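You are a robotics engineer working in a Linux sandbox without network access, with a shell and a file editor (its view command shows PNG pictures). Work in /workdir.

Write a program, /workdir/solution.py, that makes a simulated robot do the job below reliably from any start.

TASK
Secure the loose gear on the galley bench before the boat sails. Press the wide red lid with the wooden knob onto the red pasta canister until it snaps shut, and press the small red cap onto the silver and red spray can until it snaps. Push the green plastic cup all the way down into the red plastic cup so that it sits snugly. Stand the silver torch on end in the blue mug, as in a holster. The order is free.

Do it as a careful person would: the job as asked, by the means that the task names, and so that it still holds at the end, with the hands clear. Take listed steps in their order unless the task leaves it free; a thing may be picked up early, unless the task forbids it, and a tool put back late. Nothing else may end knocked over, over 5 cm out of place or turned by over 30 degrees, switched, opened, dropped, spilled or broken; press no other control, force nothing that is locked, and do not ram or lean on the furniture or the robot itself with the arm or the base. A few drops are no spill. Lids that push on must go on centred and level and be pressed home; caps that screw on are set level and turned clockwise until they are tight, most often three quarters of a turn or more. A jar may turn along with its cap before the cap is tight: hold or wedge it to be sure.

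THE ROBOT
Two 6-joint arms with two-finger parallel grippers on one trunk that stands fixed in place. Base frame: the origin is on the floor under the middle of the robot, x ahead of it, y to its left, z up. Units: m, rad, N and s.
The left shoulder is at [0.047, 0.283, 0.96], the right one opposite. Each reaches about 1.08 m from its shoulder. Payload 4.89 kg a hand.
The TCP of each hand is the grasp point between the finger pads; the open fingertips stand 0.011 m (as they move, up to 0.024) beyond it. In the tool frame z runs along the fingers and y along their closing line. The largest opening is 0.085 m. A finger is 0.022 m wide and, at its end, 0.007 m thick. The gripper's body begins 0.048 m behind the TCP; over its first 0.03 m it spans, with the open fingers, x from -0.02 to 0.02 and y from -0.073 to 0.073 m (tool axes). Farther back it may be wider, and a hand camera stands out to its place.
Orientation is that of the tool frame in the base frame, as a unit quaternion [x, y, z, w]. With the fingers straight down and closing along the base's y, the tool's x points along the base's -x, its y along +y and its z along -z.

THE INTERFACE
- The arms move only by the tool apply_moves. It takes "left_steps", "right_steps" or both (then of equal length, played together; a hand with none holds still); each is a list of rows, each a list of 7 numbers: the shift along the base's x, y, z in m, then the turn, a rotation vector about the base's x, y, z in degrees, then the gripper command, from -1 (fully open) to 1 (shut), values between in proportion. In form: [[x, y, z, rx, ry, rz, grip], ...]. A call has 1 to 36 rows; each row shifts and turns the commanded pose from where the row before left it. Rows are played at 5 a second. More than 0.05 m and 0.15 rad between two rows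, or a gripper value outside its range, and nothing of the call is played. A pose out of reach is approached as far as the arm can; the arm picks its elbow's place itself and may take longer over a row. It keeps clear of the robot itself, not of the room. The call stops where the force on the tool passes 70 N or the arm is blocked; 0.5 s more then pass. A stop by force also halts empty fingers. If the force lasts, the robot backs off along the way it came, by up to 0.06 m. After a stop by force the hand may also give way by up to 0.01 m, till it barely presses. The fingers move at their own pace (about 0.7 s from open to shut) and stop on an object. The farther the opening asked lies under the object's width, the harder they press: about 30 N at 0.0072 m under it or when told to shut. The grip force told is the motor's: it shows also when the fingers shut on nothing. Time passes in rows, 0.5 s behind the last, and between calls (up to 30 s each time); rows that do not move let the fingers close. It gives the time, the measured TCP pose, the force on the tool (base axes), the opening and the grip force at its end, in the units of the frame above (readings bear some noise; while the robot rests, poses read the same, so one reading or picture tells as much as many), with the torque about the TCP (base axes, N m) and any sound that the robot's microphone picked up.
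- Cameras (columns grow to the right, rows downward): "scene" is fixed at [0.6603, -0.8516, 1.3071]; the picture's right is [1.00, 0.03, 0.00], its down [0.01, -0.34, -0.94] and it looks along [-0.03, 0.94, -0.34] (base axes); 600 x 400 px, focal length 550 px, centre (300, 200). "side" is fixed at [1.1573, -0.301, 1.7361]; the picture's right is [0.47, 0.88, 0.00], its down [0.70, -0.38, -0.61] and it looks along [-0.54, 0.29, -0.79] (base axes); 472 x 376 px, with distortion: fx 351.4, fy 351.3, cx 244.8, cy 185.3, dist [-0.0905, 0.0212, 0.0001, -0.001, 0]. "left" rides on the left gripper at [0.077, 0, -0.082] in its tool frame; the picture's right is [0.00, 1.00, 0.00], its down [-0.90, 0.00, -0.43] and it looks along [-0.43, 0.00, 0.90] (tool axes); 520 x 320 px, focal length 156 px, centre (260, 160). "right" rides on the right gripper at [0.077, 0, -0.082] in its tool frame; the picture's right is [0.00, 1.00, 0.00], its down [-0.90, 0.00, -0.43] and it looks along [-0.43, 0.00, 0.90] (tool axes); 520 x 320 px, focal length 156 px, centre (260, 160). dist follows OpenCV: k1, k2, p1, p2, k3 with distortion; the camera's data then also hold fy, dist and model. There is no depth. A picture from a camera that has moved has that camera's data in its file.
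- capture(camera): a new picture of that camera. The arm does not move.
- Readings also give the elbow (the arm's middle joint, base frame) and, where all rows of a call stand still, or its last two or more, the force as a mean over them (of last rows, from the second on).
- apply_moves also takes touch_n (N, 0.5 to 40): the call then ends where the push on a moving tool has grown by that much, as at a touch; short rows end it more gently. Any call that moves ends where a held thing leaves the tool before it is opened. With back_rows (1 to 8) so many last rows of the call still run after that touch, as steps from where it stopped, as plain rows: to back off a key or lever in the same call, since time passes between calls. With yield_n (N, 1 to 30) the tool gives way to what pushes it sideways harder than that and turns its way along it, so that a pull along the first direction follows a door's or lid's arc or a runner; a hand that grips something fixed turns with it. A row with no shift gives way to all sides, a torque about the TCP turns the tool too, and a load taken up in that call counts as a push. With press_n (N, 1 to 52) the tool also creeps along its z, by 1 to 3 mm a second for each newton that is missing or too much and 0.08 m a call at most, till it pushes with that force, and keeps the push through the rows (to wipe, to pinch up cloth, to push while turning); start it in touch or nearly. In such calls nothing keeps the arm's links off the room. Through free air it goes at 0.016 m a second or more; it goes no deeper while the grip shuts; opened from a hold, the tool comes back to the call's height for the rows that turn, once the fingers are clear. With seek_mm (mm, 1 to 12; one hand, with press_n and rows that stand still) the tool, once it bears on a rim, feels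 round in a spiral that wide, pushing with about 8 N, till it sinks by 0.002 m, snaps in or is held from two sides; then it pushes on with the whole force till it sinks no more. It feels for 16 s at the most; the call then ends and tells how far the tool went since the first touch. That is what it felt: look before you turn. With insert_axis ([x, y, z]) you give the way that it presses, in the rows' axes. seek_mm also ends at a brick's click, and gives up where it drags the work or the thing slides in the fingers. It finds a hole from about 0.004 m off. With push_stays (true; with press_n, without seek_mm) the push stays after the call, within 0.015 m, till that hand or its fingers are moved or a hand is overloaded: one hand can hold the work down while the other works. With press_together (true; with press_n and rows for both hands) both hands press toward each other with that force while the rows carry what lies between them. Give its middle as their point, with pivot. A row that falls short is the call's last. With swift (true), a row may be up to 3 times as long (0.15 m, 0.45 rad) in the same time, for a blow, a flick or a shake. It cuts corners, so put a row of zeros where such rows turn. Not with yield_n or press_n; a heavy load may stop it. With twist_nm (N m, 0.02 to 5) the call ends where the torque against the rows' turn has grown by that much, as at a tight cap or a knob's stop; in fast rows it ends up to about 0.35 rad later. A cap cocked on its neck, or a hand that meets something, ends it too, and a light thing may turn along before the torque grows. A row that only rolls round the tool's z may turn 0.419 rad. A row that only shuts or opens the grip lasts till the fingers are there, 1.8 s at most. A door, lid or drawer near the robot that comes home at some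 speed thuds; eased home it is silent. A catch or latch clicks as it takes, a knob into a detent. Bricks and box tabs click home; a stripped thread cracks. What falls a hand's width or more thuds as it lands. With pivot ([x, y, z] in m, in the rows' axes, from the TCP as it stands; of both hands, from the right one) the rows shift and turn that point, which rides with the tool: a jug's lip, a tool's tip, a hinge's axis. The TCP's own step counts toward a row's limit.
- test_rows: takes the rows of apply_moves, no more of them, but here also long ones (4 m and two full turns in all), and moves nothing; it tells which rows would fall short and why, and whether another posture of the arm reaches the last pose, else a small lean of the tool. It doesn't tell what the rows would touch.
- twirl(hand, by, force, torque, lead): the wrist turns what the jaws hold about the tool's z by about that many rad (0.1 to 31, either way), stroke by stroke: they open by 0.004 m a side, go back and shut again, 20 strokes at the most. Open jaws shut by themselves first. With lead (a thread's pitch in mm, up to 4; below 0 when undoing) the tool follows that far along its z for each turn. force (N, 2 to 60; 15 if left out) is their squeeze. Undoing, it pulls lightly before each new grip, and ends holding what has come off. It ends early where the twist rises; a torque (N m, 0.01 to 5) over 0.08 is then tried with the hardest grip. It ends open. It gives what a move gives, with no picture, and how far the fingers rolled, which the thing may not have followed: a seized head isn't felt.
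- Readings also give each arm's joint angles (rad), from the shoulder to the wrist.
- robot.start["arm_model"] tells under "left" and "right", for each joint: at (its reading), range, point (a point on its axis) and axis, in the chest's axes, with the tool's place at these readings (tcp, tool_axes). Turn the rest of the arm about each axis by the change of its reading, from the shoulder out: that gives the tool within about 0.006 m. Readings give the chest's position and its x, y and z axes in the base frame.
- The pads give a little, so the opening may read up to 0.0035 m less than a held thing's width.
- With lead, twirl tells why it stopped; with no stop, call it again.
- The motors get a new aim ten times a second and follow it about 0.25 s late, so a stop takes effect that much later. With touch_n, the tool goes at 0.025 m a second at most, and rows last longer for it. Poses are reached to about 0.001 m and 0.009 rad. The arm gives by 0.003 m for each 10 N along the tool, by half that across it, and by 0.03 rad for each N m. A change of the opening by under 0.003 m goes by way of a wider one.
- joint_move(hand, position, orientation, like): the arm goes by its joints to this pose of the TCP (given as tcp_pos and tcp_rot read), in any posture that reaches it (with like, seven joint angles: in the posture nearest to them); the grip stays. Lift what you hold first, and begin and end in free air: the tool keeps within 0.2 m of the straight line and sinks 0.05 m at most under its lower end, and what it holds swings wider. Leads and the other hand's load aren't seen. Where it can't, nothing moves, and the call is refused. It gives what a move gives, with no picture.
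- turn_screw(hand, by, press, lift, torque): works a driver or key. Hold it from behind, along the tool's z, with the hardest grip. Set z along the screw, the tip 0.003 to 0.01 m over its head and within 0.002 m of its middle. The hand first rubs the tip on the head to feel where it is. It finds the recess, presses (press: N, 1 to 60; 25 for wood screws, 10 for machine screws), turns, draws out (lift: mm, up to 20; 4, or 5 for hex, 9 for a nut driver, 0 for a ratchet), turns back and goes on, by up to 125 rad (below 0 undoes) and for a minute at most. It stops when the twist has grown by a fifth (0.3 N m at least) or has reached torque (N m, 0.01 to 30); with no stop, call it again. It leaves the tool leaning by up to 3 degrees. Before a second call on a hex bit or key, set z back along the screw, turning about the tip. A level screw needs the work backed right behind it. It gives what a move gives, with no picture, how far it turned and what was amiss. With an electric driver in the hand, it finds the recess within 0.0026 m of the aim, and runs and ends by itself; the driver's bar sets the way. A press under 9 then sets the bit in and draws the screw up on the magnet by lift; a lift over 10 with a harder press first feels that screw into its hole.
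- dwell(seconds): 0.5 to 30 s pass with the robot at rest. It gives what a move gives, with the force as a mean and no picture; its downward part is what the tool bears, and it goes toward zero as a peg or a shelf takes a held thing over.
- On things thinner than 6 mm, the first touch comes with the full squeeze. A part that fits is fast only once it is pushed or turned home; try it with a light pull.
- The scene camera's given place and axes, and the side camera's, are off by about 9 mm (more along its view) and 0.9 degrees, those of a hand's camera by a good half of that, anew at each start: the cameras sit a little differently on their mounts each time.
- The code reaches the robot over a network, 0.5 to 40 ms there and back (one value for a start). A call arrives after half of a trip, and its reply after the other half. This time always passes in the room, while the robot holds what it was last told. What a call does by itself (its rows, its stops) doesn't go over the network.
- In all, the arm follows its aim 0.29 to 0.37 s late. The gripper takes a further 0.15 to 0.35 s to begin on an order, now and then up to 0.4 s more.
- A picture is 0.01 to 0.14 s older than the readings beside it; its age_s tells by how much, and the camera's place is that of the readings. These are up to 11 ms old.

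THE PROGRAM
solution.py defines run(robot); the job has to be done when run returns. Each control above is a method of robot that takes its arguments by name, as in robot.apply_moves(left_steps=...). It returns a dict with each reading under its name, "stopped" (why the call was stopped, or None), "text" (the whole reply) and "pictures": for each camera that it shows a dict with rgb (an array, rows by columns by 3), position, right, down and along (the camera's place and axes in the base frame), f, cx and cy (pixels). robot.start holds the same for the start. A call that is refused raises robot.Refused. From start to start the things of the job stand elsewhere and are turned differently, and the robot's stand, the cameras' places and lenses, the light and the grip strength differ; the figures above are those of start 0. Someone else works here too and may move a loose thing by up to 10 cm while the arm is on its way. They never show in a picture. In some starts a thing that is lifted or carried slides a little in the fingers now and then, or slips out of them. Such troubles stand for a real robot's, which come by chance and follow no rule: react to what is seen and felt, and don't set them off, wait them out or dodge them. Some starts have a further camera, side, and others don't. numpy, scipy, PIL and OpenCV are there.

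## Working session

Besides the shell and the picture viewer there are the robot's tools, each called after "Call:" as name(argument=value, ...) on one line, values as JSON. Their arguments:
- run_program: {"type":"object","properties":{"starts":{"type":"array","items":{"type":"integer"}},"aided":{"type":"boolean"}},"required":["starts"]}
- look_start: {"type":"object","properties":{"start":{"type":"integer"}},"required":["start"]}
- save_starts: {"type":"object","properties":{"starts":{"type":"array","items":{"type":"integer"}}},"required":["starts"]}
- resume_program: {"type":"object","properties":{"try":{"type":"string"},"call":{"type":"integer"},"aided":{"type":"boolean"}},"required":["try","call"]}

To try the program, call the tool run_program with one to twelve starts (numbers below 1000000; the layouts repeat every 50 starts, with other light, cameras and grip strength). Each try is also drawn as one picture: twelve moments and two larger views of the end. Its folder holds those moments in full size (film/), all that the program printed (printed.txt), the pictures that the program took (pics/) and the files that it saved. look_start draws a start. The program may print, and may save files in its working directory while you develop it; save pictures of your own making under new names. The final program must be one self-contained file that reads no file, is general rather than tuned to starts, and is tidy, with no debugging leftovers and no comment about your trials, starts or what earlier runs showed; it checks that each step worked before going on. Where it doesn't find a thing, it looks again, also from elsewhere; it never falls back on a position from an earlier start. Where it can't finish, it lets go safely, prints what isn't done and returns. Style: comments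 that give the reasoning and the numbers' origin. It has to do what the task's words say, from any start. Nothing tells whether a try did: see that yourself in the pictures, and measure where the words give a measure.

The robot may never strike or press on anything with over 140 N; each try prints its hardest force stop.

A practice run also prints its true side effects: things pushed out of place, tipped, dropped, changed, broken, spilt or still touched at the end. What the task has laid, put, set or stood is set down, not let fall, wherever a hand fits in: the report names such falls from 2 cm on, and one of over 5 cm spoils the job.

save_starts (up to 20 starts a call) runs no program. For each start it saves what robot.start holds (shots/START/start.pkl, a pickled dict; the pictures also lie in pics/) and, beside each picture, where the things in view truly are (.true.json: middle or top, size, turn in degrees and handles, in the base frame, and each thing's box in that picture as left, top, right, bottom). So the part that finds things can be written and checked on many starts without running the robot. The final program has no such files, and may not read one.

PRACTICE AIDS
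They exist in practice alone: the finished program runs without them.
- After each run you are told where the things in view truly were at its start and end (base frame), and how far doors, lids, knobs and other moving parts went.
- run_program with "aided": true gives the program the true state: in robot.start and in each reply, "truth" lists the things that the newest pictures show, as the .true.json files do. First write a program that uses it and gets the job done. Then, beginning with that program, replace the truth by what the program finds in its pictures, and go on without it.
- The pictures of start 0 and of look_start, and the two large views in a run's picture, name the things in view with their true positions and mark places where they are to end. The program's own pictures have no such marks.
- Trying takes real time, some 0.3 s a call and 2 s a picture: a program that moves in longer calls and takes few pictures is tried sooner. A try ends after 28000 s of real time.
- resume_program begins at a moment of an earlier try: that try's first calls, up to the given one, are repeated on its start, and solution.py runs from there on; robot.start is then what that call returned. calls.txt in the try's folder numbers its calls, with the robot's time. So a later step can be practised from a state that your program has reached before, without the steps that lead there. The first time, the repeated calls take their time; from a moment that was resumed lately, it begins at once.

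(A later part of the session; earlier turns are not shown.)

```bash
cd /workdir && cat src/50_bench.py src/60_galley.py
```

```text
# ---------------------------------------------------------------- finding one's way about the bench

# In the order in which they are sought: each one found is masked out for those that look like it.
KINDS = [GREEN_CUP, CANISTER, LID, MUG, RED_CUP, CAP, CAN, TORCH]
WHOLE_BENCH = (0.42, -0.6), (1.1, 0.68)       # as far as the arms reach
LIKELY, SURE = 0.35, 0.5                      # worth a closer look; not reached by any look-alike
# Poses of the right hand that show its half of the bench from all sides; the left mirrors them.
SURVEY = np.array([(0.60, -0.22, 1.22, 0, 0), (0.84, -0.20, 1.15, 0, 0.26), (0.66, -0.40, 1.12, -1.3, -0.26),
                   (0.70, -0.17, 1.12, 1.3, 0), (0.62, -0.24, 1.13, 2.6, -0.35)])
PARKED = np.array([0.38, -0.55, 1.25, 0, 0])


def for_hand(hand, pose):
    return pose * [1, -1, 1, -1, 1] if hand == "left" else pose


class Bench:
    """What is known of the bench, and how the arms move and look about on it."""

    def __init__(self, robot):
        self.robot = robot
        self.arms = [Arm(robot, hand) for hand in HANDS]
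        self.things = {}              # by kind: where it was last seen; held and lost things are left out
        self.lost = {}                # by kind: where to begin looking for it
        self.views = {}               # by kind: pictures that show it where it is now
        self.rounds = 0               # how often the whole bench was looked over
        self.clutter = None

    @property
    def holder(self):
        return next((arm for arm in self.arms if arm.held), None)

    def costs(self, arm, poses, opening=None, held=None, handled=()):
        return strain(arm.hand, poses, arm.opening if opening is None else opening, self.things.values(),
                      self.clutter, held or arm.held, handled)

    def go(self, arm, goal):
        """Takes the arm to a pose through free air, once the other arm is parked; gives whether it could."""
        corners = route(arm.hand, arm.pose, goal, lambda poses: self.costs(arm, poses))
        if corners is None:
            return False
        for other in self.arms:
            if other is not arm:
                self.park(other)
        arm.move(*corners)
        return True

    def travel(self, arm, goal):
        if not self.go(arm, goal):
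            raise Trouble(f"the {arm.hand} arm has no clear way")

    def park(self, arm):
        parked = for_hand(arm.hand, PARKED)
        if np.linalg.norm(arm.tcp - parked[:3]) > 0.02:
            corners = route(arm.hand, arm.pose, parked, lambda poses: self.costs(arm, poses))
            if corners is None:
                raise Trouble(f"the {arm.hand} arm has no clear way back")
            arm.move(*corners)

    def rise(self, arm, height):
        arm.move(highest(arm.hand, arm.pose, height))

    def about(self, arm, tcp, tool):
        """The things that can hide one another, with the arm's load as it is at this pose."""
        return [*self.things.values(), *([arm.held.moved(tool, tcp)] if arm.held else [])]

    def shown(self, arm, thing, pose):
        """How many points of a thing's outline the arm's camera would see from a pose."""
        tcp, tool = pose[:3], tool_axes(pose)
        return len(Sight(arm.camera, tcp, tool, arm.opening, self.about(arm, tcp, tool)).shows(thing)[0])

    def look(self, arm):
        picture = self.robot.capture(camera=arm.hand)["pictures"][arm.hand]
        return View(arm.camera, picture, arm.opening, self.about(arm, arm.tcp, arm.tool))

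    def look_at(self, arm, thing, height, turns, count):
        """Pictures of a thing from so many sides, with the TCP at a height and one of these (yaw, lean)."""
        poses = np.array([(*(thing.middle + away * level(way))[:2], height, *turn_)
                          for way, away, turn_ in product(YAWS[::3], (0.07, 0.12, 0.18), turns)])
        costs = self.costs(arm, poses)
        poses, costs = poses[costs < 3], costs[costs < 3]
        rays = poses[:, :3] + tool_axes(poses) @ arm.camera.place - thing.middle
        merits = [self.shown(arm, thing, pose) for pose in poses] / dot(rays, rays) ** 0.25 / (1 + costs)
        views = []
        for pose in poses[peaks(unit(rays), merits, count + 2, 0.6)]:
            if len(views) < count and self.go(arm, pose):
                views.append(self.look(arm))
        return views

    def look_all_round(self):
        """Pictures of the whole bench, each time from somewhat different places."""
        aside = 0.06 * min(self.rounds, 1) * level(2.4 * self.rounds)
        self.rounds += 1
        views = []
        for arm in [self.holder] if self.holder else self.arms:
            for pose in SURVEY:
                pose = for_hand(arm.hand, pose + [*aside, 0, 0])
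                pose[2] = max(pose[2], arm.safe_height)
                if arm.held:
                    pose[4] = arm.pose[4]
                if self.go(arm, pose):
                    views.append(self.look(arm))
        return views

    def survey(self):
        """Finds the things, and by them how the cameras sit on the hands."""
        views, cameras = self.look_all_round(), [arm.camera for arm in self.arms]
        # A wrong guess or two is outvoted here, and the true cameras then tell right from wrong.
        painted = [kind for kind in KINDS if kind.painted]
        guesses = [thing for kind in painted for thing in standing(kind, views, *WHOLE_BENCH)[:1]]
        fit(guesses, views, cameras=cameras, reaches=(8, 6, 4, 3, 2))
        for kind in KINDS:
            self.find(kind, views, *WHOLE_BENCH)
            for view in views:
                view.things = list(self.things.values())
        fitted = fit(self.things.values(), views, cameras=cameras, reaches=(3, 2, 2))
        self.things = {thing.kind: thing for thing, _ in fitted}
        self.clutter = Clutter(views, list(self.things.values()))

    def find(self, kind, views, low, high):
        """Seeks a thing between two corners of the bench: as it is kept, fallen over, or on its target."""
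        job = next((job for job in JOBS if job.kind is kind), None)
        rivals = [thing for thing in self.things.values() if thing.kind is not kind and thing.foot[2] < BENCH + 0.03]
        ways = [lying, standing] if kind is TORCH else [standing, lying]
        best, sureness = None, LIKELY
        for way in ways if job and self.clutter else ways[:1]:      # only what was handled can have fallen over
            for candidate in way(kind, views, low, high) if sureness < SURE else ():
                if any(rival.distance(candidate.middle) < 0.01 for rival in rivals):
                    continue
                thing, sure = best_of([candidate], views)
                if thing and self.clutter:                # what was there all along is a look-alike
                    sure -= 0.2 * np.mean(self.clutter.top(thing.surface()) > BENCH + 0.02)
                if sure > sureness:
                    best, sureness = thing, sure
        if job and job.target in self.things and sureness < SURE:
            thing, sure = best_of(perched(kind, self.things[job.target], job.seat, views), views, LOOSE)
            if sure > sureness and covering(thing, views) > 0.5:
                best = thing
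        if best:
            self.note(best, views)
        return best is not None

    def note(self, thing, views=()):
        self.things[thing.kind], self.views[thing.kind] = thing, list(views)
        self.lost.pop(thing.kind, None)

    def lose(self, kind):
        self.lost[kind] = self.things.pop(kind).middle

    def locate(self, kind):
        """Finds a lost thing, first round its last place and then on the whole bench; gives whether it did."""
        if kind in self.lost:
            place = self.lost.pop(kind)
            arm = self.holder or self.arms[int(place[1] < 0)]
            turns = [arm.pose[3:]] if arm.held else list(product(YAWS[::9], (0, 0.45)))
            views = self.look_at(arm, Thing(kind, np.append(place[:2], BENCH), UP), arm.safe_height, turns, 3)
            if views:                 # it may have been moved by 0.1 m, or have rolled somewhat farther
                self.find(kind, views, place[:2] - 0.16, place[:2] + 0.16)
        if kind not in self.things:
            views = self.look_all_round()
            return bool(views) and self.find(kind, views, *WHOLE_BENCH)
        return True

    def confirm(self, kind, view):
        """Checks in a new picture that a thing is still there, and betters its place."""
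        thing = self.things[kind]
        if len(view.shows(thing)[0]) < 30:
            return
        views = [view] + [v for v in self.views[kind] if np.linalg.norm(v.eye - thing.middle) < 0.3]
        if abs(thing.axis[2]) < 0.2:
            # A lying thing's long sides fit just as well when it is shifted along them or turned round.
            thing = refit(thing, [laid(kind, thing.middle + shift * thing.axis, bearing(thing.axis) + flip)
                                  for shift, flip in product(np.arange(-0.06, 0.061, 0.005), (0, np.pi))], [view])[0]
        if fit([thing], [view])[0][1] < 0.4:
            self.lose(kind)
            raise Trouble(f"the {kind.name} is not where it was")
        # Older pictures help only if the thing has not been moved since.
        (thing, _), = fit([thing], [view])
        views = [v for v in views if v is view or fit([thing], [v], 0 * ON_BENCH, reaches=(2,))[0][1] > 0.4]
        self.note(fit([thing], views, reaches=(3, 2, 2))[0][0], views)

    def resting_places(self, kind, near):
        """Ways to stand or lay a thing on free parts of the bench, behind its rail; the nearest first."""
        places = grid((0.62, -0.45), (0.92, 0.46), 0.04, BENCH).reshape(-1, 3)
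        others = [thing for thing in self.things.values() if thing.kind is not kind]
        for place in sorted(places, key=lambda place: np.linalg.norm((place - near)[:2])):
            ways = [laid(kind, place, yaw) for yaw in YAWS[::3]] if kind is TORCH else [Thing(kind, place, UP)]
            for thing in ways:
                points = thing.surface()
                if (self.clutter.top(points).max() <= BENCH
                        and all(other.distance(points, with_handle=True).min() > 0.03 for other in others)):
                    yield thing


# ---------------------------------------------------------------- the work

EASY = 1.5                # a plan with less strain is not worth a regrasp


class Galley(Bench):
    """The steps of the work."""

    def __init__(self, robot):
        super().__init__(robot)
        self.home = set()             # the jobs whose thing was heard or felt to go home
        self.presses = 0              # how often the present job's thing was pressed since it was put on
        self.failed = []              # the grasps that met something on the way in, or came up empty

    def seat(self, job):
        """The job's thing as it is to end."""
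        return Thing(job.kind, self.things[job.target].at(job.seat), UP)

    def on_target(self, job, thing):
        """Whether the thing's foot is on or in the target."""
        if job.target not in self.things:
            return False
        offset = thing.foot - self.seat(job).foot
        return np.linalg.norm(offset[:2]) < 0.03 and -0.015 < offset[2] < job.target.height - job.seat + 0.015

    def headroom(self, job, goal):
        """How far above its goal a load is clear, even if it slides as far as it can and still be held."""
        rim = job.target.height - job.seat if self.on_target(job, goal) else 0
        return rim + max(0.025, job.kind.height - job.hold)

    def placing_costs(self, job, arm, held, goal):
        """What it costs, at each of the placings, to bring the load to a goal and let go of it."""
        poses = placings(held, goal)
        handled = [goal] + ([self.things[job.target]] if self.on_target(job, goal) else [])
        costs = sum(share * self.costs(arm, raised(poses, lift), job.opening, held, handled)
                    for share, lift in ((1, 0), (0.5, self.headroom(job, goal))))
        # Leaning the other way, the camera sees less of what lies below the load.
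        return costs + 0.3 * poses[:, 4] ** 2 + 0.3 * ramp(-poses[:, 4], 0.3, 1.0) * goal.upright

    def choose(self, job, thing, goal):
        """The least strain with which the thing is brought to a goal, and the arm and the grasp for that."""
        poses = grasps(job, thing)
        bias = 0.3 * poses[:, 4] ** 2
        for failed in self.failed:    # shun its closing line and its lean
            if np.linalg.norm(failed[:3] - thing.at(job.hold)) < 0.04:
                bias += np.cos(poses[:, 3] - failed[3]) ** 2 * np.cos(poses[:, 4] - failed[4]) ** 4
        options = [(np.inf, None, None)]
        for arm in self.arms:
            taking = sum(share * self.costs(arm, raised(poses, lift), job.opening, handled=[thing])
                         for share, lift in ((1, 0), (0.3, 0.05), (0.3, 0.11)))
            taking += bias + 0.02 * np.abs(np.nan_to_num(posture(arm.hand, poses)[0][:, 5]))
            putting = {}              # it depends only on how the thing lies in the fingers
            for pose, cost in zip(poses[np.isfinite(taking)], taking[np.isfinite(taking)]):
                held = in_tool(thing, pose)
                key = tuple(np.round(held.axis[::2], 2))
                if key not in putting:
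                    putting[key] = self.placing_costs(job, arm, held, goal).min()
                options.append((cost + putting[key], arm, pose))
        return min(options, key=lambda option: option[0])

    def fetch(self, job):
        """Picks the thing up for its seat.  Where that is awkward, it is first put in a better place."""
        thing = self.things[job.kind]
        cost, arm, grasp = self.choose(job, thing, self.seat(job))
        detour, least = None, cost - 0.5
        for rest in islice(self.resting_places(job.kind, thing.middle), 60):
            if cost < EASY or least < EASY:
                break
            onward = self.choose(job, rest, self.seat(job))[0]
            there, *how = self.choose(job, thing, rest) if onward < least else [np.inf]
            if there + onward < least:
                detour, least = (*how, rest), there + onward
        if detour:
            arm, grasp, rest = detour
            self.take(job, arm, grasp)
            self.set_down(job, arm, rest)
            cost, arm, grasp = self.choose(job, rest, self.seat(job))
        if np.isinf(cost):
            raise Trouble(f"no grasp brings the {job.kind.name} to the {job.target.name}")
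        self.take(job, arm, grasp)

    def take(self, job, arm, grasp):
        self.close_on(job, arm, grasp)
        self.home.discard(job)
        self.presses = 0
        self.rise(arm, arm.tcp[2] + self.headroom(job, arm.load))
        self.measure_load(job, arm, self.look(arm))

    def close_on(self, job, arm, grasp):
        """Takes hold of the thing, looking at it again on each stage of the way down."""
        planned = self.things[job.kind]
        clear = planned.surface()[:, 2].max() - grasp[2] + 0.026      # the fingertips are then above it
        self.failed.append(grasp)     # till it has proved good
        arm.set_opening(job.opening)
        self.travel(arm, raised(grasp, clear + 0.07))
        for lift in (clear + 0.012, 0, 0):
            self.confirm(job.kind, self.look(arm))
            thing, pose = self.things[job.kind], grasp.copy()
            pose[:3] += thing.at(job.hold) - planned.at(job.hold)
            pose[3] += np.cross(planned.axis, thing.axis)[2]
            if np.linalg.norm((pose - grasp)[:3]) > 0.025 or thing.axis @ planned.axis < 0.95:
                self.failed.pop()
                raise Trouble(f"the {job.kind.name} needs another grasp")
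            if np.linalg.norm(raised(pose, lift)[:3] - arm.tcp) > 0.001:
                arm.move(raised(pose, lift), guard=4)
        arm.set_opening(0)
        if abs(arm.opening - job.width) > 0.006:
            self.lose(job.kind)
            raise Trouble(f"the fingers did not close on the {job.kind.name}")
        self.failed.pop()
        # The fingers have drawn it into their middle plane.
        arm.hold(self.things.pop(job.kind))
        arm.held = Thing(job.kind, arm.held.foot * [1, 0, 1], unit(arm.held.axis * [1, 0, 1]))

    def measure_load(self, job, arm, view):
        """Sees whether the load has slid or swung in the fingers."""
        if abs(arm.opening - job.width) > 0.012:
            raise Trouble(f"the {job.kind.name} has slipped out of the fingers")
        load, (x, y, z) = arm.load, arm.tool.T
        # Between the pads it can only swing about the closing line and slide across it, mostly down.
        freedom = block_diag([0.004 * x, 0.001 * y, 0.004 * z], [0.01 * x, 0.06 * y, 0.01 * z])
        swings = [turn(angle * y) for angle in np.radians(np.arange(-42, 43, 6))]
        slides = [aside * np.cross(y, UP) - down * UP
                  for aside, down in product((-0.008, 0, 0.008), np.arange(-0.015, 0.066, 0.005))]
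        poses = [load.moved(swing, arm.tcp - swing @ arm.tcp + slide) for swing, slide in product(swings, slides)]
        seen, sure = refit(load, poses, [view], freedom)
        # The grasp itself tells the place better than one picture does, unless that differs by over 4 mm.
        if sure > LIKELY and max(np.linalg.norm(seen.at(h) - load.at(h)) for h in (0, job.kind.height)) > 0.004:
            arm.hold(seen)

    def best_placing(self, job, arm, goal):
        """The number of the placing that suits the arm best, or None."""
        rolls = posture(arm.hand, np.vstack([arm.pose, placings(arm.held, goal)]))[0][:, 5]
        costs = self.placing_costs(job, arm, arm.held, goal) + 0.02 * np.abs(np.nan_to_num(rolls[1:] - rolls[0]))
        return costs.argmin() if np.isfinite(costs.min()) else None

    def set_down(self, job, arm, rest):
        """Sets the load down on the bench, by touch."""
        way = self.best_placing(job, arm, rest)
        if way is None:
            raise Trouble(f"the {job.kind.name} can't be set down there")
        for lift in (0.06, 0.025):
            self.travel(arm, raised(placings(arm.held, rest)[way], lift))
            self.measure_load(job, arm, self.look(arm))
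        if not arm.push(0.04, 2.5, 0.0015):
            raise Trouble(f"the {job.kind.name} did not meet the bench")
        self.let_go(job, arm, rest)

    def put_back(self, job, arm):
        """Frees the hand of a load that it can't bring home."""
        for rest in self.resting_places(job.kind, arm.load.middle):
            if self.best_placing(job, arm, rest) is not None:
                return self.set_down(job, arm, rest)
        raise Trouble(f"there is no room for the {job.kind.name}")

    def put(self, job, arm, just_found):
        """Brings the load over its seat, looks at it and, unless just found, at the target, and lowers it home."""
        way, lift = self.best_placing(job, arm, self.seat(job)), self.headroom(job, self.seat(job))
        if way is None:
            self.put_back(job, arm)
            raise Trouble(f"the {job.target.name} is out of this grasp's reach")

        def above(height):
            return raised(placings(arm.held, self.seat(job))[way], height)

        # Where the load would hide half the target from right above, look from beside it first.
        if not just_found and self.shown(arm, self.things[job.target], above(lift)) < 100:
            for view in self.look_at(arm, self.things[job.target], above(lift + 0.01)[2], [above(0)[3:]], 1):
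                self.measure_load(job, arm, view)
                self.confirm(job.target, view)
        self.travel(arm, above(lift))
        view = self.look(arm)
        self.measure_load(job, arm, view)
        if not just_found:
            self.confirm(job.target, view)

        over_rim = job.target.height - job.seat + 0.01
        arm.settle(above(lift))
        arm.settle(above(over_rim))
        arm.heard = ""
        arm.push(over_rim - 0.005, 4, 0.004)              # gently, to 5 mm above the seat
        if job.fit == "snap" and self.shortfall(job, arm) > job.lead:
            arm.seek()
        if self.shortfall(job, arm) > job.lead and "snap" not in arm.heard:
            self.rise(arm, above(lift)[2])
            self.put_back(job, arm)   # the bench sets it straight for a new grasp
            raise Trouble(f"the {job.kind.name} met the {job.target.name} too early")
        self.push_home(job, arm)

    def shortfall(self, job, arm):
        """How far the load is above its seat."""
        return arm.load.foot[2] - self.seat(job).foot[2]

    def push_home(self, job, arm):
        """Pushes the load onto its seat and lets go of it.  A cup that stops short is pushed twice as hard."""
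        for force in (job.push, 2 * job.push) if job.fit == "snug" else (job.push,):
            if not arm.push(max(self.shortfall(job, arm), 0) + 0.012, force, 0.001) and "snap" not in arm.heard:
                self.lose(job.target)
                raise Trouble(f"the {job.kind.name} did not meet the {job.target.name}")
            if "snap" in arm.heard if job.fit == "snap" else self.shortfall(job, arm) < 0.002:
                self.home.add(job)
                break
        self.let_go(job, arm, self.seat(job))

    def let_go(self, job, arm, thing):
        """Opens before it lifts, or the fingers would pull a lid off again."""
        arm.set_opening(job.opening)
        arm.held = None
        self.note(thing)
        self.rise(arm, max(thing.surface()[:, 2].max(), arm.tcp[2]) + 0.05)

    def push_again(self, job):
        """Takes hold of the cup where it sits and pushes it on.  Fingertips on its thin rim would tip it over."""
        cost, arm, grasp = self.choose(job, self.things[job.kind], self.seat(job))
        if np.isinf(cost):
            raise Trouble(f"the {job.kind.name} is out of reach")
        self.close_on(job, arm, grasp)
        self.presses += 1
        self.push_home(job, arm)

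    def press(self, job):
        """Presses a lid home with the fingertips, which can't slide as the grip can."""
        opening, height = job.tips
        seat = Thing(job.kind, np.append(self.things[job.kind].at(height)[:2], self.seat(job).foot[2]), UP)
        poses = np.array([(*seat.at(height), yaw, lean) for yaw, lean in product(YAWS, LEANS)])
        tool = tool_axes(poses)
        # Leaning fingers meet it with their lower corners.
        poses[:, :3] -= finger_reach(opening) * tool[..., 2] + 0.011 * np.sign(poses[:, 4:].round(3)) * tool[..., 0]
        costs = np.array([self.costs(arm, poses, opening, handled=[seat, self.things[job.target]])
                          + 2 * poses[:, 4] ** 2 - 0.02 * np.cos(poses[:, 3] - arm.pose[3])
                          + 0.1 * np.linalg.norm(arm.tcp - seat.foot) for arm in self.arms])
        if np.isinf(costs.min()):
            raise Trouble(f"the {job.kind.name} is out of reach")
        hand, way = np.unravel_index(costs.argmin(), costs.shape)
        arm, pose = self.arms[hand], poses[way]
        clear = self.things[job.kind].surface()[:, 2].max() - seat.at(height)[2] + 0.015
        arm.set_opening(opening)
        self.travel(arm, raised(pose, clear + 0.03))
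        arm.settle(raised(pose, clear))
        arm.heard = ""
        self.presses += 1
        arm.push(clear + 0.004, 3, 0.003)
        met = arm.push(arm.tcp[2] - pose[2] + 0.012, job.push + 5 * self.presses, 0.001)
        if met and ("snap" in arm.heard or arm.tcp[2] < pose[2] + 0.002):
            self.home.add(job)
        self.rise(arm, pose[2] + clear + 0.025)

    def inspect(self, job):
        """Looks from two sides at the target, and at how the thing sits on it."""
        seat = self.seat(job)
        arm = min(self.arms, key=lambda arm: np.linalg.norm(arm.tcp - seat.foot))
        views = self.look_at(arm, seat, seat.at(job.kind.height)[2] + 0.05, [arm.pose[3:], (0, 0), (0, 0.45)], 2)
        if not views:
            raise Trouble(f"the {job.target.name} can't be looked at")
        # The press may have shifted the pair.
        target = self.things[job.target]
        shifts = grid((-0.03, -0.03), (0.031, 0.031), 0.005, 0).reshape(-1, 3)
        target, sure = refit(target, [target.moved(np.eye(3), shift) for shift in shifts], views)
        if sure < 0.25:
            self.lose(job.kind)
            self.lose(job.target)
            raise Trouble(f"the {job.target.name} is not where it was")
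        self.note(target, views)
        thing, sure = best_of(perched(job.kind, target, job.seat, views), views, LOOSE)
        if sure < 0.25 or covering(thing, views) < 0.5:
            self.lose(job.kind)
            raise Trouble(f"the {job.kind.name} is not on the {job.target.name}")
        self.note(thing, views)

    def sits(self, job, aside, high, tilt):
        """Whether the thing, as last seen, is within these bounds of its seat at the level of the target's top."""
        if job.kind not in self.things:
            return False
        thing, rim = self.things[job.kind], job.target.height - job.seat
        offset = thing.at(rim) - self.seat(job).at(rim)
        return np.linalg.norm(offset[:2]) < aside and -0.015 < offset[2] < high and thing.axis[2] > np.cos(tilt)

    def done(self, job):
        """The torch may stand anywhere on the mug's floor; the others must be home by ear or touch, and look it."""
        if job.fit == "loose":
            return self.sits(job, 0.03, 0.015, 0.5)
        return job in self.home and self.sits(job, 0.007, 0.005, 0.1)

    def do(self, job):
        """One attempt at a job, from wherever it stands; gives whether it is then done."""
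        if self.clutter is None:
            self.survey()
        just_found = self.holder and job.target not in self.things
        for kind in [job.target, *([] if self.holder else [job.kind]), *self.lost]:
            if not self.locate(kind) and kind in (job.kind, job.target):
                raise Trouble(f"the {kind.name} is not to be seen")
        if self.done(job):
            return True
        # What its target already guides needs only a press; lifting it might take the target along.
        # But a lid that two presses don't bring home is put on anew.
        guided = self.sits(job, 0.01, job.lead + 0.004, 0.25) or self.sits(job, 0.03, job.lead / 2, 0.25)
        if guided and job.fit == "snap" and self.presses < 2:
            self.press(job)
        elif guided and job.fit == "snug":
            self.push_again(job)
        else:
            if not self.holder:
                self.fetch(job)
            self.put(job, self.holder, just_found)
        self.inspect(job)
        return self.done(job)

    def recover(self, job):
        """After trouble, lets things come to rest, sees what the hands still hold, and gets them clear."""
        reading = self.robot.dwell(seconds=1.0)
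        for arm in self.arms:
            arm.reading = reading
            if arm.held and abs(arm.opening - job.width) > 0.012:
                self.lost[job.kind], arm.held = arm.load.middle, None
            if arm.held is None and arm.grip > 0.9:
                arm.set_opening(job.opening)
            self.rise(arm, arm.safe_height)

    def finish(self, job):
        """Works at a job till it is done or plainly can't be; gives whether it is."""
        self.presses = 0
        for attempt in range(8):
            try:
                if attempt:
                    self.recover(job)
                if self.do(job):
                    return True
                if job.fit == "snug" and self.presses:
                    return False      # something is in the way, and more force won't help
            except (Trouble, self.robot.Refused) as trouble:
                print(f"Beginning again: {trouble}.")
        for _ in range(2):
            with suppress(Trouble, self.robot.Refused):
                self.recover(job)
                if self.holder:
                    self.put_back(job, self.holder)
        if self.holder:               # as a last resort, lower it onto whatever lies below
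            arm = self.holder
            with suppress(Trouble, self.robot.Refused):
                arm.push(arm.tcp[2] - BENCH, 2.5, 0.005)
                self.let_go(job, arm, arm.load)
            arm.held = None
        return False


def run(robot):
    galley = Galley(robot)
    for job in JOBS:
        if not galley.finish(job):
            print(f"Not done: {job.text}.")
    for arm in galley.arms:
        with suppress(Trouble, robot.Refused):            # the hands touch nothing already
            galley.rise(arm, arm.safe_height)
```

```bash
cd /workdir && cat dev/shim.py; echo ------; cat exp.sh build.sh; echo -----; cat dev/trace.py; echo ----; cat /tmp/g3.py; echo -----; cat /tmp/cl1.py /tmp/cl2.py; echo ----; cat /tmp/cloth.py
```

```text
# ======== experiment ========
np.set_printoptions(precision=3,suppress=True,linewidth=200)
class Shim:
    def __init__(s,robot):
        s.r=robot; s.Refused=robot.Refused; s.start=dict(robot.dwell(seconds=0.5)); s.start['pictures']={h:robot.capture(camera=h)['pictures'][h] for h in HANDS}
    def __getattr__(s,n): return getattr(s.r,n)
IMS=[]; CL=[None]
def shot(robot,cam,tag,crop=(slice(0,260),slice(90,430))):
    r=robot.capture(camera=cam); im=r['pictures'][cam]['rgb'][crop][:,:,::-1].copy(); im=cv2.resize(im,(340,260))
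    cv2.putText(im,tag,(3,15),0,.5,(0,0,255),2); IMS.append(im)
    L=IMS+[im*0]*(-len(IMS)%4); cv2.imwrite('m.png',np.vstack([np.hstack(L[i:i+4]) for i in range(0,len(L),4)])); return r.get('truth')
def balls_of(arm,poses,opening):
    b=np.vstack([HAND_BALLS,finger_balls(opening)]); _,w=posture(arm.hand,poses)
    c=np.concatenate([w,poses[:,None,:3]+b[:,:3]@tool_axes(poses).transpose(0,2,1)],axis=1)
    return c,np.append([WRIST_RADIUS]*w.shape[1],b[:,3])
def pin_pose(R,L,spot,things,op=0.0):
    poses=np.array([(*spot,BENCH,y,l) for y,l in product(YAWS,LEANS)]); T=tool_axes(poses)
    poses[:,:3]-=finger_reach(op)*T[...,2]+0.011*np.sign(poses[:,4:].round(3))*T[...,0]
    cost=0
    for lift in (0,.05):
        P=raised(poses,lift); cost=cost+strain(R.hand,P,op,things,CL[0])
        c,r=balls_of(R,P,op)
        for up in (0,.05):
            c2,r2=balls_of(L,raised(L.pose,up)[None],L.opening)
            gap=(np.linalg.norm(c[:,:,None]-c2[0],axis=-1)-r[:,None]-r2).min(axis=(1,2))
            cost=cost+np.where(gap>.005,3*ramp(gap,.05,0)**2,np.inf)
    cost+=.5*poses[:,4]**2
    i=cost.argmin(); return poses[i],cost[i]
def std(k,x,y): return Thing(k,np.array([x,y,BENCH]),UP)
def do_pin(R,p,force=15):
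    R.set_opening(0); back=-tool_axes(p)[:,2]; q=p.copy(); q[:3]+=back*.12+[0,0,.02]; q2=q.copy(); q2[2]=1.17; q2[:2]+=back[:2]*.1
    R.move(np.array([0.5,-0.35,1.22,*p[3:]]),q2,q,raised(p,0.02))
    print('pin',R.push(0.04,3,0.002),R.tcp-p[:3])
    R.send([[0,0,-force*.0006/4,0,0,0]]*4+[[0]*6]*4); print(R.read('wrist_force'),R.tcp-p[:3])
def scene(green,red,canister,can,mug):
    return [std(GREEN_CUP,*green),std(RED_CUP,*red),std(CANISTER,*canister),Thing(LID,np.array([*canister,.9815]),UP),std(CAN,*can),Thing(CAP,np.array([*can,.99]),UP),std(MUG,*mug)]
S124=scene((.866,.2),(.72,-.046),(.733,-.22),(.541,.155),(.55,-.206))
S144=scene((.916,.229),(.761,-.053),(.79,-.22),(.563,.201),(.562,-.186))
S107=scene((.907,.169),(.701,-.112),(.813,-.264),(.552,.18),(.525,-.232))
def best_pin(R,L,things,d,ways):
    best=None
    for w in ways:
        spot=(things[0].foot+d*level(np.radians(w)))[:2]
        p,c=pin_pose(R,L,spot,things)
        if best is None or c<best[1]: best=p,c,w
    print('best',best); return best[0]
def do_pin(R,p,things,force=15):
    R.set_opening(0); back=-tool_axes(p)[:,2]; q=raised(p,.05)
    corners=route('right',R.pose,q,lambda P:strain("right",P,0.0,things,CL[0])); print(np.array(corners))
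    R.move(*corners); R.move(raised(p,0.025),guard=4)
    print('pin',R.push(0.04,3,0.002),R.tcp-p[:3])
    R.send([[0,0,-force*.0006/4,0,0,0]]*4+[[0]*6]*4); print(R.read('wrist_force'),R.tcp-p[:3])
def clutter_of(s):
    import pickle; C=Clutter.__new__(Clutter); C.heights=pickle.load(open('/workdir/dev/clutter.pkl','rb'))[str(s)]; return C
def regrasp(L,cup,yaw,lean):
    L.set_opening(.085); L.move(raised(L.pose,.06)); g=np.array([*cup.at(.088),np.radians(yaw),np.radians(lean)])
    L.move(raised(g,.06)); L.move(g,guard=4); L.set_opening(0); L.hold(cup); print('grasp',L.opening,L.read('grasp_force'))
def pose_for(L,foot,tilt,yaw,lean0):
    p=np.array([0,0,0,np.radians(yaw),np.radians(lean0+tilt)]); p[:3]=foot-tool_axes(p)@L.held.foot; return p
def low_grasp(L,S,cup,ways,h=.028):
    poses=np.array([(*cup.at(h),np.radians(y),l) for y in ways for l in LEANS])
    c=sum(strain(L.hand,raised(poses,u),.085,S,CL[0],handled=[cup]) for u in (0,.04))
    i=c.argsort()[:4]; print([(np.degrees(poses[k,3:]).round(),round(c[k],2)) for k in i]); return poses[i[0]]
S222=scene((.84,.209),(.73,-.13),(.778,-.293),(.505,.248),(.498,-.24))
def cloth(T): return [t['centre'] for t in T or [] if t['name']=='dish cloth'],[(t['centre'],t['tilt']) for t in T or [] if t['name']=='plastic cup'][:1]
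class _H:
    def __init__(s,h): s.hand=h
def pin_for(Lposes,spot,things):
    poses=np.array([(*spot,BENCH,y,l) for y,l in product(YAWS,LEANS)]); T=tool_axes(poses)
    poses[:,:3]-=finger_reach(0)*T[...,2]+0.011*np.sign(poses[:,4:].round(3))*T[...,0]
    cost=sum(strain('right',raised(poses,u),0,things,CL[0]) for u in (0,.05))
    c,r=balls_of(_H('right'),poses,0); c2,r2=balls_of(_H('left'),Lposes,.073)
    for cc in c2:
        gap=(np.linalg.norm(c[:,:,None]-cc,axis=-1)-r[:,None]-r2).min(axis=(1,2)); cost=cost+np.where(gap>.003,ramp(gap,.05,0)**2,np.inf)
    cost+=.3*poses[:,4]**2; i=cost.argmin(); return poses[i],cost[i]
def laid_pose(cup,g,tilt,way,s,h=.031):
    held=in_tool(cup,g); p=g.copy(); p[4]+=np.radians(tilt); p[:3]=cup.foot+[0,0,h*abs(np.sin(np.radians(tilt)))+.003]+s*level(np.radians(way))-tool_axes(p)@held.foot; return p
def peel(robot,L,R,below=.035,lyaw=-120,pics=3,top=.16,gap=.004):
    p=L.pose; q=np.array([.62,.1,1.33,np.radians(lyaw),p[4]])
    L.move(raised(p,.22),q)
    foot=q[:3]-.092*UP; u=level(np.radians(60))
    def rp(d,h): return np.array([*(foot-d*u+h*UP),np.radians(60),np.radians(90)])
    def both(tag,cam='left'):
        T=shot(robot,cam,tag,(slice(20,320),slice(90,430))); c,g=cloth(T)
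        print(tag,'cloth',c and (np.array(c[0])-foot),'cup',g and (np.array(g[0][0])-foot,g[0][1]))
    R.set_opening(.085); R.move(np.array([.5,-.25,1.3,np.radians(60),np.radians(45)]),rp(.14,-below)); both('before','right')
    R.move(rp(.005,-below),guard=8); R.set_opening(0); both('shut','right'); print(R.opening)
    way=[(.03,-below),(.045,-below+.008),(.055,-.015)]+[(.0287+.08*min(h,.1)+gap+.024,h) for h in np.arange(0,top,.0125)]
    for k,(d,h) in enumerate(way):
        st=R.follow(np.vstack([between(R.pose,rp(d,h),[.34,.67,1]),rp(d,h),rp(d,h)])); F=R.read('wrist_force')
        print('%3d %3d  out %.1f up %.1f  w %.4f %.4f L %s'%(d*1000,h*1000,F@u,-F[2],R.opening,R.reading['left_gripper_width'],((np.array(R.reading['left_tcp_pos'])-q[:3])*1000).round()),st or '')
        if k%pics==pics-1: both('%d'%(h*1000))
        if np.linalg.norm(F)>35: break
    R.follow(R.path([rp(.18,h)]),touch_n=10); print(R.read('wrist_force')); both('end'); both('end','right')
    return rp
def rows_of(arm,poses):
    places=np.vstack([arm.tcp,poses[:,:3]]); tools=Rotation.from_matrix(np.concatenate([arm.tool[None],tool_axes(poses)]))
    return [[*map(float,r),arm.grip] for r in np.c_[np.diff(places,axis=0),(tools[1:]*tools[:-1].inv()).as_rotvec(degrees=True)]]
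class Peel:
    def __init__(s,robot,lyaw=-120,below=.063,z=1.33):
        s.robot=robot=Shim(robot); s.L,s.R=L,R=Arm(robot,'left'),Arm(robot,'right'); L.grip=1.0
        p=L.pose; s.q=q=np.array([.62,.1,z,np.radians(lyaw),p[4]])
        L.move(raised(p,.22),q); s.foot=q[:3]-.092*UP; s.u=level(np.radians(60))
        R.set_opening(.085); R.move(np.array([.5,-.25,1.3,np.radians(60),np.radians(45)]),s.rp(.14,-below))
        R.move(s.rp(-.005,-below),guard=8); R.set_opening(0); print('pinch',R.opening)
        s.cmd=np.array([-.005,-below,lyaw]); s.L.reading=R.reading
    def rp(s,d,h): return np.array([*(s.foot-d*s.u+h*UP),np.radians(60),np.radians(90)])
    def lp(s,y): return np.array([*s.q[:3],np.radians(y),s.q[4]])
    def go(s,d,h,y=None,n=None):
        # commanded increments, so that a standing load is kept
        new=np.array([d,h,s.cmd[2] if y is None else y]); dl=new-s.cmd
        n=n or int(max(np.hypot(*dl[:2])/.006,abs(dl[2])/7,2))+1
        r=[[*map(float,(-dl[0]*s.u+dl[1]*UP)/n),0,0,0,1.]]*n+[[0]*6+[1.]]*2
        l=[[0,0,0,0,0,float(dl[2]/n),1.]]*n+[[0]*6+[1.]]*2
        s.L.reading=s.R.reading=rd=s.robot.apply_moves(left_steps=l,right_steps=r); s.cmd=new
        F=s.R.read('wrist_force'); s.F=F; o=s.R.tcp-s.foot
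        print('d %3d h %3d yaw %4d | is %3d %3d | out %4.1f up %4.1f side %4.1f | w %.4f %.4f L %s'%(d*1000,h*1000,new[2],-o@s.u*1000,o[2]*1000,F@s.u,-F[2],F@np.cross(UP,s.u),s.R.opening,s.L.opening,((s.L.tcp-s.q[:3])*1000).round()),rd['stopped'] or '')
        return np.linalg.norm(F)
    def pic(s,tag,cam='left'):
        T=shot(s.robot,cam,tag,(slice(20,320),slice(90,430))); c,g=cloth(T)
        print('   ',tag,'cloth',c and (np.array(c[0])-s.foot),'cup',g and (np.array(g[0][0])-s.foot,g[0][1]))
D=np.radians
class Peel2:
    def __init__(s,robot,hold=.035,deep=.014,P=(.55,0,1.22),lean=0):
        s.robot=robot=Shim(robot); s.L,s.R=L,R=Arm(robot,'left'),Arm(robot,'right'); L.grip=1.0
        s.P=P=np.array(P); foot=P-hold*UP; p=L.pose; s.a=a=level(D(45)); s.b=level(D(-45)); s.hold=hold
        L.move(raised(p,.22),np.array([*(foot+.092*UP),D(-45),p[4]]))
        def rp(d): return np.array([*(P+d*a),D(45),D(90)])
        R.set_opening(.085); R.move(np.array([.42,-.3,1.25,D(45),D(45)]),rp(-.09)); s.pic('near','right')
        print(R.follow(R.path([rp(deep)]),touch_n=2.5),(R.tcp-P)@a); R.set_opening(0); print('side grasp',R.opening)
        L.set_opening(.085); L.move(raised(L.pose,.04),np.array([.42,.28,1.28,D(-45),D(45)])); s.pic('taken','right')
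        R.move(np.array([*P,D(45),D(lean)])); s.pic('level','right')
        s.foot=P-hold*a+deep*UP
    def lp(s,along,down,back=0): return np.array([*(s.foot+along*s.a-down*UP-back*s.b),D(-45),D(90)])
    def pinch(s,along,down,back=0):
        L=s.L; L.move(s.lp(along,down,.14)); s.pic('before','left'); L.move(s.lp(along,down,back),guard=8); L.set_opening(0); print('pinch',L.opening); s.cmd=np.array([along,down])
    def go(s,along,down):
        new=np.array([along,down]); dl=new-s.cmd; n=int(max(np.hypot(*dl)/.005,1))+1
        st=s.L.send([[*((dl[0]*s.a-dl[1]*UP)/n),0,0,0]]*n+[[0]*6]*2); s.cmd=new; s.R.reading=s.L.reading
        F=s.L.read('wrist_force'); o=s.L.tcp-s.foot
        print('al %3d dn %3d | is %3d %3d | along %4.1f down %4.1f side %4.1f | w %.4f %.4f R %s'%(along*1000,down*1000,o@s.a*1000,-o[2]*1000,-F@s.a,F[2],F@s.b,s.L.opening,s.R.opening,((s.R.tcp-s.P)*1000).round()),st or '')
        return np.linalg.norm(F)
    def pic(s,tag,cam='right'):
        T=shot(s.robot,cam,tag,(slice(20,320),slice(90,430))); c,g=cloth(T)
        print('   ',tag,'cloth',c and (np.array(c[0])-s.P),'cup',g and (np.array(g[0][0])-s.P,g[0][1]))
------
#!/bin/bash
cd /workdir; cat src/*.py dev/shim.py - > solution.py
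#!/bin/bash
cd /workdir; cat src/*.py > solution.py
[ "$1" = final ] || cat dev/trace.py >> solution.py
python3 -m pyflakes solution.py 2>/dev/null | head; python3 -c "import ast;ast.parse(open('solution.py').read())"; wc -l solution.py
-----

# ======== development only ========
import pickle as _pk, time as _tm, traceback as _tb, functools as _ft
np.set_printoptions(precision=1,suppress=True,linewidth=200)
class _Log:
    def __init__(s,robot):
        s.r=robot; s.start=robot.start; s.Refused=robot.Refused; s.log=[('start',{},s.pack(robot.start))]; s.truth=[]; s.clock=0
    def pack(s,rep):
        rep=dict(rep)
        if rep.get('pictures'): rep['pictures']={c:{**p,'rgb':cv2.imencode('.png',p['rgb'])[1]} for c,p in rep['pictures'].items() if c in HANDS}
        return rep
    def __getattr__(s,name):
        def f(**kw):
            rep=getattr(s.r,name)(**kw); s.log.append((name,kw,s.pack(rep)))
            if 'clock' in rep: s.clock=rep['clock']
            if name=='capture': s.truth=rep.get('truth') or []
            if name=='apply_moves' and ('seek_mm' in kw or rep['stopped'] or rep.get('heard') or 'touch_n' in kw and kw['touch_n']!=4):
                h='left' if 'left_steps' in kw else 'right'
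                _p('move',h,'SEEK' if 'seek_mm' in kw else kw.get('touch_n'),'z %.4f'%rep[h+'_tcp_pos'][2],'F',rep[h+'_wrist_force'],'w',rep[h+'_gripper_width'],rep.get('heard',''),str(rep['stopped'])[:60])
            return rep
        return f
_R=None; _OUT=[]
def _p(*a): _OUT.append('%3d %5.1f '%(len(_R.log)-1,_R.clock)+' '.join(map(str,a)))
def _true(kind,near):
    best=None
    for t in _R.truth:
        n=t['name']
        ok={LID:n=='lid' and max(t['size'])>.1 and t['size'][0]<.12,CAP:n=='lid' and abs(t['size'][0]-.066)<.003,CAN:n=='penetrating oil can',CANISTER:n=='canister',TORCH:n=='torch',MUG:n=='mug blue',RED_CUP:n=='plastic cup',GREEN_CUP:n=='plastic cup'}[kind]
        if ok:
            c=np.array(t['centre'] if 'centre' in t else t['top'])
            if best is None or np.linalg.norm(c-near)<np.linalg.norm(best[0]-near): best=c,t.get('tilt')
    return best
def _err(th):
    t=_true(th.kind,th.middle)
    return '%s at %s'%(th.kind.name,(th.middle*1000).round())+(' err %s tilt %.1f/%s'%((th.middle-t[0])*1000,np.degrees(np.arccos(min(th.axis[2],1))),t[1]) if t else '')
def _wrap(name,after):
    f=getattr(Galley,name)
    def g(self,*a,**k):
        r=f(self,*a,**k); after(self,r,*a); return r
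    setattr(Galley,name,g)
_fit=fit; _LAST=[0]
_FITS=[None]
def fit(*a,**k):
    r=_fit(*a,**k); _LAST.append(r[0][1] if r else 0); _FITS[0]=r; return r
_cov=covering
def covering(*a):
    r=_cov(*a); _p('  covering %.2f'%r); return r
_best=best_of; _BEST=[]
def best_of(c,*a,**k):
    import sys
    r=_best(c,*a,**k); who=sys._getframe(1).f_code.co_name; _BEST.append(r)
    if who=='inspect' or who=='find' and r[1]>.33: _p(' ',who,r[0] and _err(r[0]),r[0] and r[0].axis,'%.2f'%r[1])
    return r
_wrap('survey',lambda s,r:_p('cams',*[a.camera.error*1000 for a in s.arms]))
_wrap('confirm',lambda s,r,k,v:_p('confirm',_err(s.things[k]),'n',len(v.shows(s.things[k])[0]),'sup %.2f'%_LAST[-1]))
_refit=refit; _RF=[None]
def refit(*a,**k):
    import sys
    n=len(_BEST); r=_refit(*a,**k); _RF[0]=(r,' '.join('%.2f'%b[1] for b in _BEST[n:]))
    if sys._getframe(1).f_code.co_name=='inspect': _p('  target',_err(r[0]),'%.2f'%r[1],_RF[0][1])
    return r
def _ml(s,r,j,a,v):
    (t,u),alt=_RF[0]
    _p('load',_err(a.load),'held',a.held.foot*1000,'seen',t and (t.middle-a.load.middle)@a.tool*1000,'%.2f [%s]'%(u,alt),'w',a.opening)
_wrap('measure_load',_ml)
def _before(name,fn):
    f=getattr(Galley,name)
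    def g(self,*a,**k):
        fn(self,*a); return f(self,*a,**k)
    setattr(Galley,name,g)
_before('take',lambda s,j,a,g:_p('TAKE',j.kind.name,a.hand,g[:3]*1000,np.degrees(g[3:])))
_before('set_down',lambda s,j,a,g:_p('SETDOWN',g.middle*1000,g.axis))
_before('press',lambda s,j:_p('PRESS'))
_before('let_go',lambda s,j,a,t:_p('letgo',a.tcp*1000,np.degrees(a.pose[3:]),'foot-goal',(a.load.foot-t.foot)*1000,'f',a.read('grasp_force')))
_wrap('inspect',lambda s,r,j:_p('inspect',s.done(j),j.kind in s.things and (s.things[j.kind].foot-s.things[j.target].at(j.seat))*1000))
_STATE={}
def _st(s,v,a): _STATE[len(_R.log)-1]=dict(hand=a.hand,err=a.camera.error.copy(),opening=a.opening,held=a.held and a.held.kind.name,clutter=None,things=[(t.kind.name,t.foot,t.axis) for t in v.things])
_wrap('look',_st)
_print=print
def print(*a): _p('PRINT',*a); _print(*a)
_run=run
def run(robot):
    global _R
    _R=_Log(robot); t=_tm.process_time()
    try: _run(_R)
    except Exception: _p(_tb.format_exc()); _print(_tb.format_exc())
    finally:
        import resource; _p('cpu %.0f rss %d'%(_tm.process_time()-t,resource.getrusage(resource.RUSAGE_SELF).ru_maxrss/1000))
        _pk.dump((_R.log,_STATE),open('log.pkl','wb')); open('trace.txt','w').write('\n'.join(_OUT)+'\n')
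----
exec(open('/tmp/g.py').read())
def back(p,d): q=p.copy(); q[:3]-=d*tool_axes(p)[:,2]; return q
def way(p):
    pre=back(p,.06); c=pre.copy(); c[:3]-=.15*level(p[3]); return [c,pre,p]
def chk(h,C,op=.085):
    P=np.vstack([between(a,b,np.linspace(0,1,15)) for a,b in zip(C,C[1:])]); a=posture(h,P)[0]
    m=np.nan_to_num(np.minimum(a-JOINT_RANGES[:,0],JOINT_RANGES[:,1]-a),nan=-1).min()
    c,r=balls_of(_H(h),P,op); low=np.where(c[...,0]+r>.42,c[...,2]-r,9).min()
    return '%.2f/%.3f'%(m,low),P
PL,PR=for_hand('left',PARKED),PARKED
if __name__=='__main__':
  for H in ((.55,0,1.24),(.55,.05,1.24),(.58,.08,1.24),(.55,.08,1.26),(.55,.05,1.28)):
    H=np.array(H); side=np.array([*(H+.012*level(D(45))),D(45),D(90)]); s,P=chk('right',[PR,*way(side)]); o=[]
    for l in (-15,0,15,30,45):
        rim=np.array([*(H+.057*UP),D(-45),D(l)]); s2,P2=chk('left',[PL,*way(rim)])
        o.append('%d: %s g%.3f'%(l,s2,min(min(gap(rim,.073,p,.085) for p in P),min(gap(p,.085,side,.063) for p in P2))))
    print(H,'R',s,'L',*o)
  for Q in ((.55,0,1.26),(.52,-.05,1.27),(.55,-.05,1.28),(.55,-.1,1.29)):
    Q=np.array([*Q,D(45),0]); foot=Q[:3]-.035*level(D(45))+.012*UP
    for lean,off in ((70,0),(75,0),(75,.015),(80,.01)):
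        lp=lambda al,dn,o=0:np.array([*(foot+al*level(D(45))-dn*UP-o*level(D(-45))),D(-45),D(lean)])
        s,P=chk('left',way(lp(0,.08))); s2,P2=chk('left',[lp(0,.08),lp(0,.13),lp(.06,.07,off),lp(.3,.07,off)],0)
        print(Q[:3],lean,off,'R',chk('right',[side,Q,PR])[0],'in',s,'g%.3f'%min(gap(p,.085,Q,.063) for p in P),'pull',s2,'g%.3f'%min(gap(p,0,Q,.063) for p in P2))
-----
exec(open('/workdir/dev/ev.py').read())
import re,os
def cupcalls(d):
    T=open(glob.glob('/workdir/runs/'+d)[0]+'/trace.txt').read().split('\n')
    i=[k for k,l in enumerate(T) if 'TAKE green cup' in l][0]
    conf=[];load=None
    for l in T[i+1:]:
        if 'TAKE' in l: conf=[]
        if 'confirm green' in l: conf.append(int(l.split()[0]))
        if ' load green' in l: load=int(l.split()[0]); break
    return conf,load
RUNS=[os.path.basename(d) for p in ('032','033','041','042','053','054','055') for d in sorted(glob.glob('/workdir/runs/%s_*'%p))]
def data(d):
    R=Run(d); caps=[i for i,e in enumerate(R.log) if e[0]=='capture']; conf,load=cupcalls(d)
    sv=[R.view(i) for i in caps[:10]]; cv=[R.view(i) for i in conf]; lv=R.view(load)
    first=R.view(caps[10]).things
    for v in sv: v.things=first
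    cl=[t['centre'] for e in R.log for t in e[2].get('truth') or [] if t['name']=='dish cloth']
    return R,sv,cv,lv,cv[0].get(GREEN_CUP),np.array(cl[0]),np.linalg.norm(np.array(cl[-1])-cl[0])>.02
if __name__=='__main__':
  rows=[]
  for d in ['033_start200','033_start207','033_start212','054_start237','055_start242','053_start228','054_start241','032_start205']:
    R,sv,cv,lv,cup,c,moved=data(d)
    F=grid(cup.foot[:2]-.22,cup.foot[:2]+.22,.003,BENCH); ims=[]
    def top(v): 
        px=v.project(F); return pick(v.rgb,px),pick(v.colours['blue'],px),pick(v.clear(v.things),px)*v.sees(F)
    A=[top(v) for v in sv]; S=sum(a[2] for a in A)
    m=sum(a[1]*a[2] for a in A)/np.maximum(S,1); ims.append(np.dstack([m*255,m*255,m*255+(S==0)*90]))
    for v in cv+[lv]:
        rgb,b,s=top(v); ims.append(rgb*(.3+.7*s[...,None]))
    ims.append(np.dstack([b*s*255]*3))
    rows.append(np.hstack(ims)); print(d,cup.foot,c,moved,len(cv))
  cv2.imwrite('/workdir/v/c.png',np.vstack([np.hstack(rows[i:i+2]) for i in range(0,8,2)]).clip(0,255).astype(np.uint8)[:,:,::-1])
exec(open('/tmp/cl1.py').read().split("if __name__")[0])
def checks(views,floor):
    seen=np.array([pick(v.clear(v.things),v.project(floor))*v.sees(floor) for v in views],np.float32)
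    blue=np.array([pick(v.colours['blue'],v.project(floor)) for v in views])
    m=(seen*blue).sum(0)/np.maximum(seen.sum(0),1)
    return ndimage.white_tophat(m,7),seen.any(0)
def place(views,near):
    F=grid(near[:2]-.28,near[:2]+.28,.003,BENCH); c,s=checks(views,F)
    lab,n=ndimage.label(blur(c,4)>.05)
    if not n: return None,0
    best=lab==np.argmax(np.bincount(lab.ravel())[1:])+1
    pts=F[best][:,:2].astype(np.float32); M=cv2.moments(cv2.convexHull(pts))
    return np.array([M['m10'],M['m01']])/M['m00'],M['m00']
for d in RUNS:
    try: R,sv,cv,lv,cup,c,moved=data(d)
    except Exception as e: print(d,'skip',repr(e)[:50]); continue
    lv.things=lv.things
    F=grid(cup.foot[:2]-.09,cup.foot[:2]+.09,.003,BENCH); out=[]
    b,sb=checks([lv],F)
    for before in (cv,cv[-1:]):
        a,sa=checks(before,F); m=sa&sb; x,y=blur(a,.7)[m],blur(b,.7)[m]
        out.append('%5.2f (%4.0f %4.0f)'%(x@y/np.sqrt((x@x)*(y@y)+1e-6),x@x,y@y))
    p,area=place(sv,cup.foot)
    print(d[-3:],'SNAG' if moved else '    ',*out,'centre err',p is not None and ((p-c[:2])*1000).round(),'area %.3f'%area,'off %.0f'%(np.abs(cup.foot-c)[:2].max()*1000))
----
import pickle,glob,sys
for d in sorted(glob.glob('runs/*_start*')):
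    try: L=pickle.load(open(d+'/log.pkl','rb'))
    except Exception: continue
    if isinstance(L,tuple): L=L[0]
    seen=[]
    for i,e in enumerate(L):
        if not isinstance(e,tuple): break
        for t in e[2].get('truth') or []:
            if t['name']=='dish cloth': seen.append((i,t))
    if seen:
        a,b=seen[0],seen[-1]
        print(d[5:],len(L),a[0],a[1].get('centre'),a[1].get('size'),'->',b[0],b[1].get('centre'),b[1].get('size'))
```

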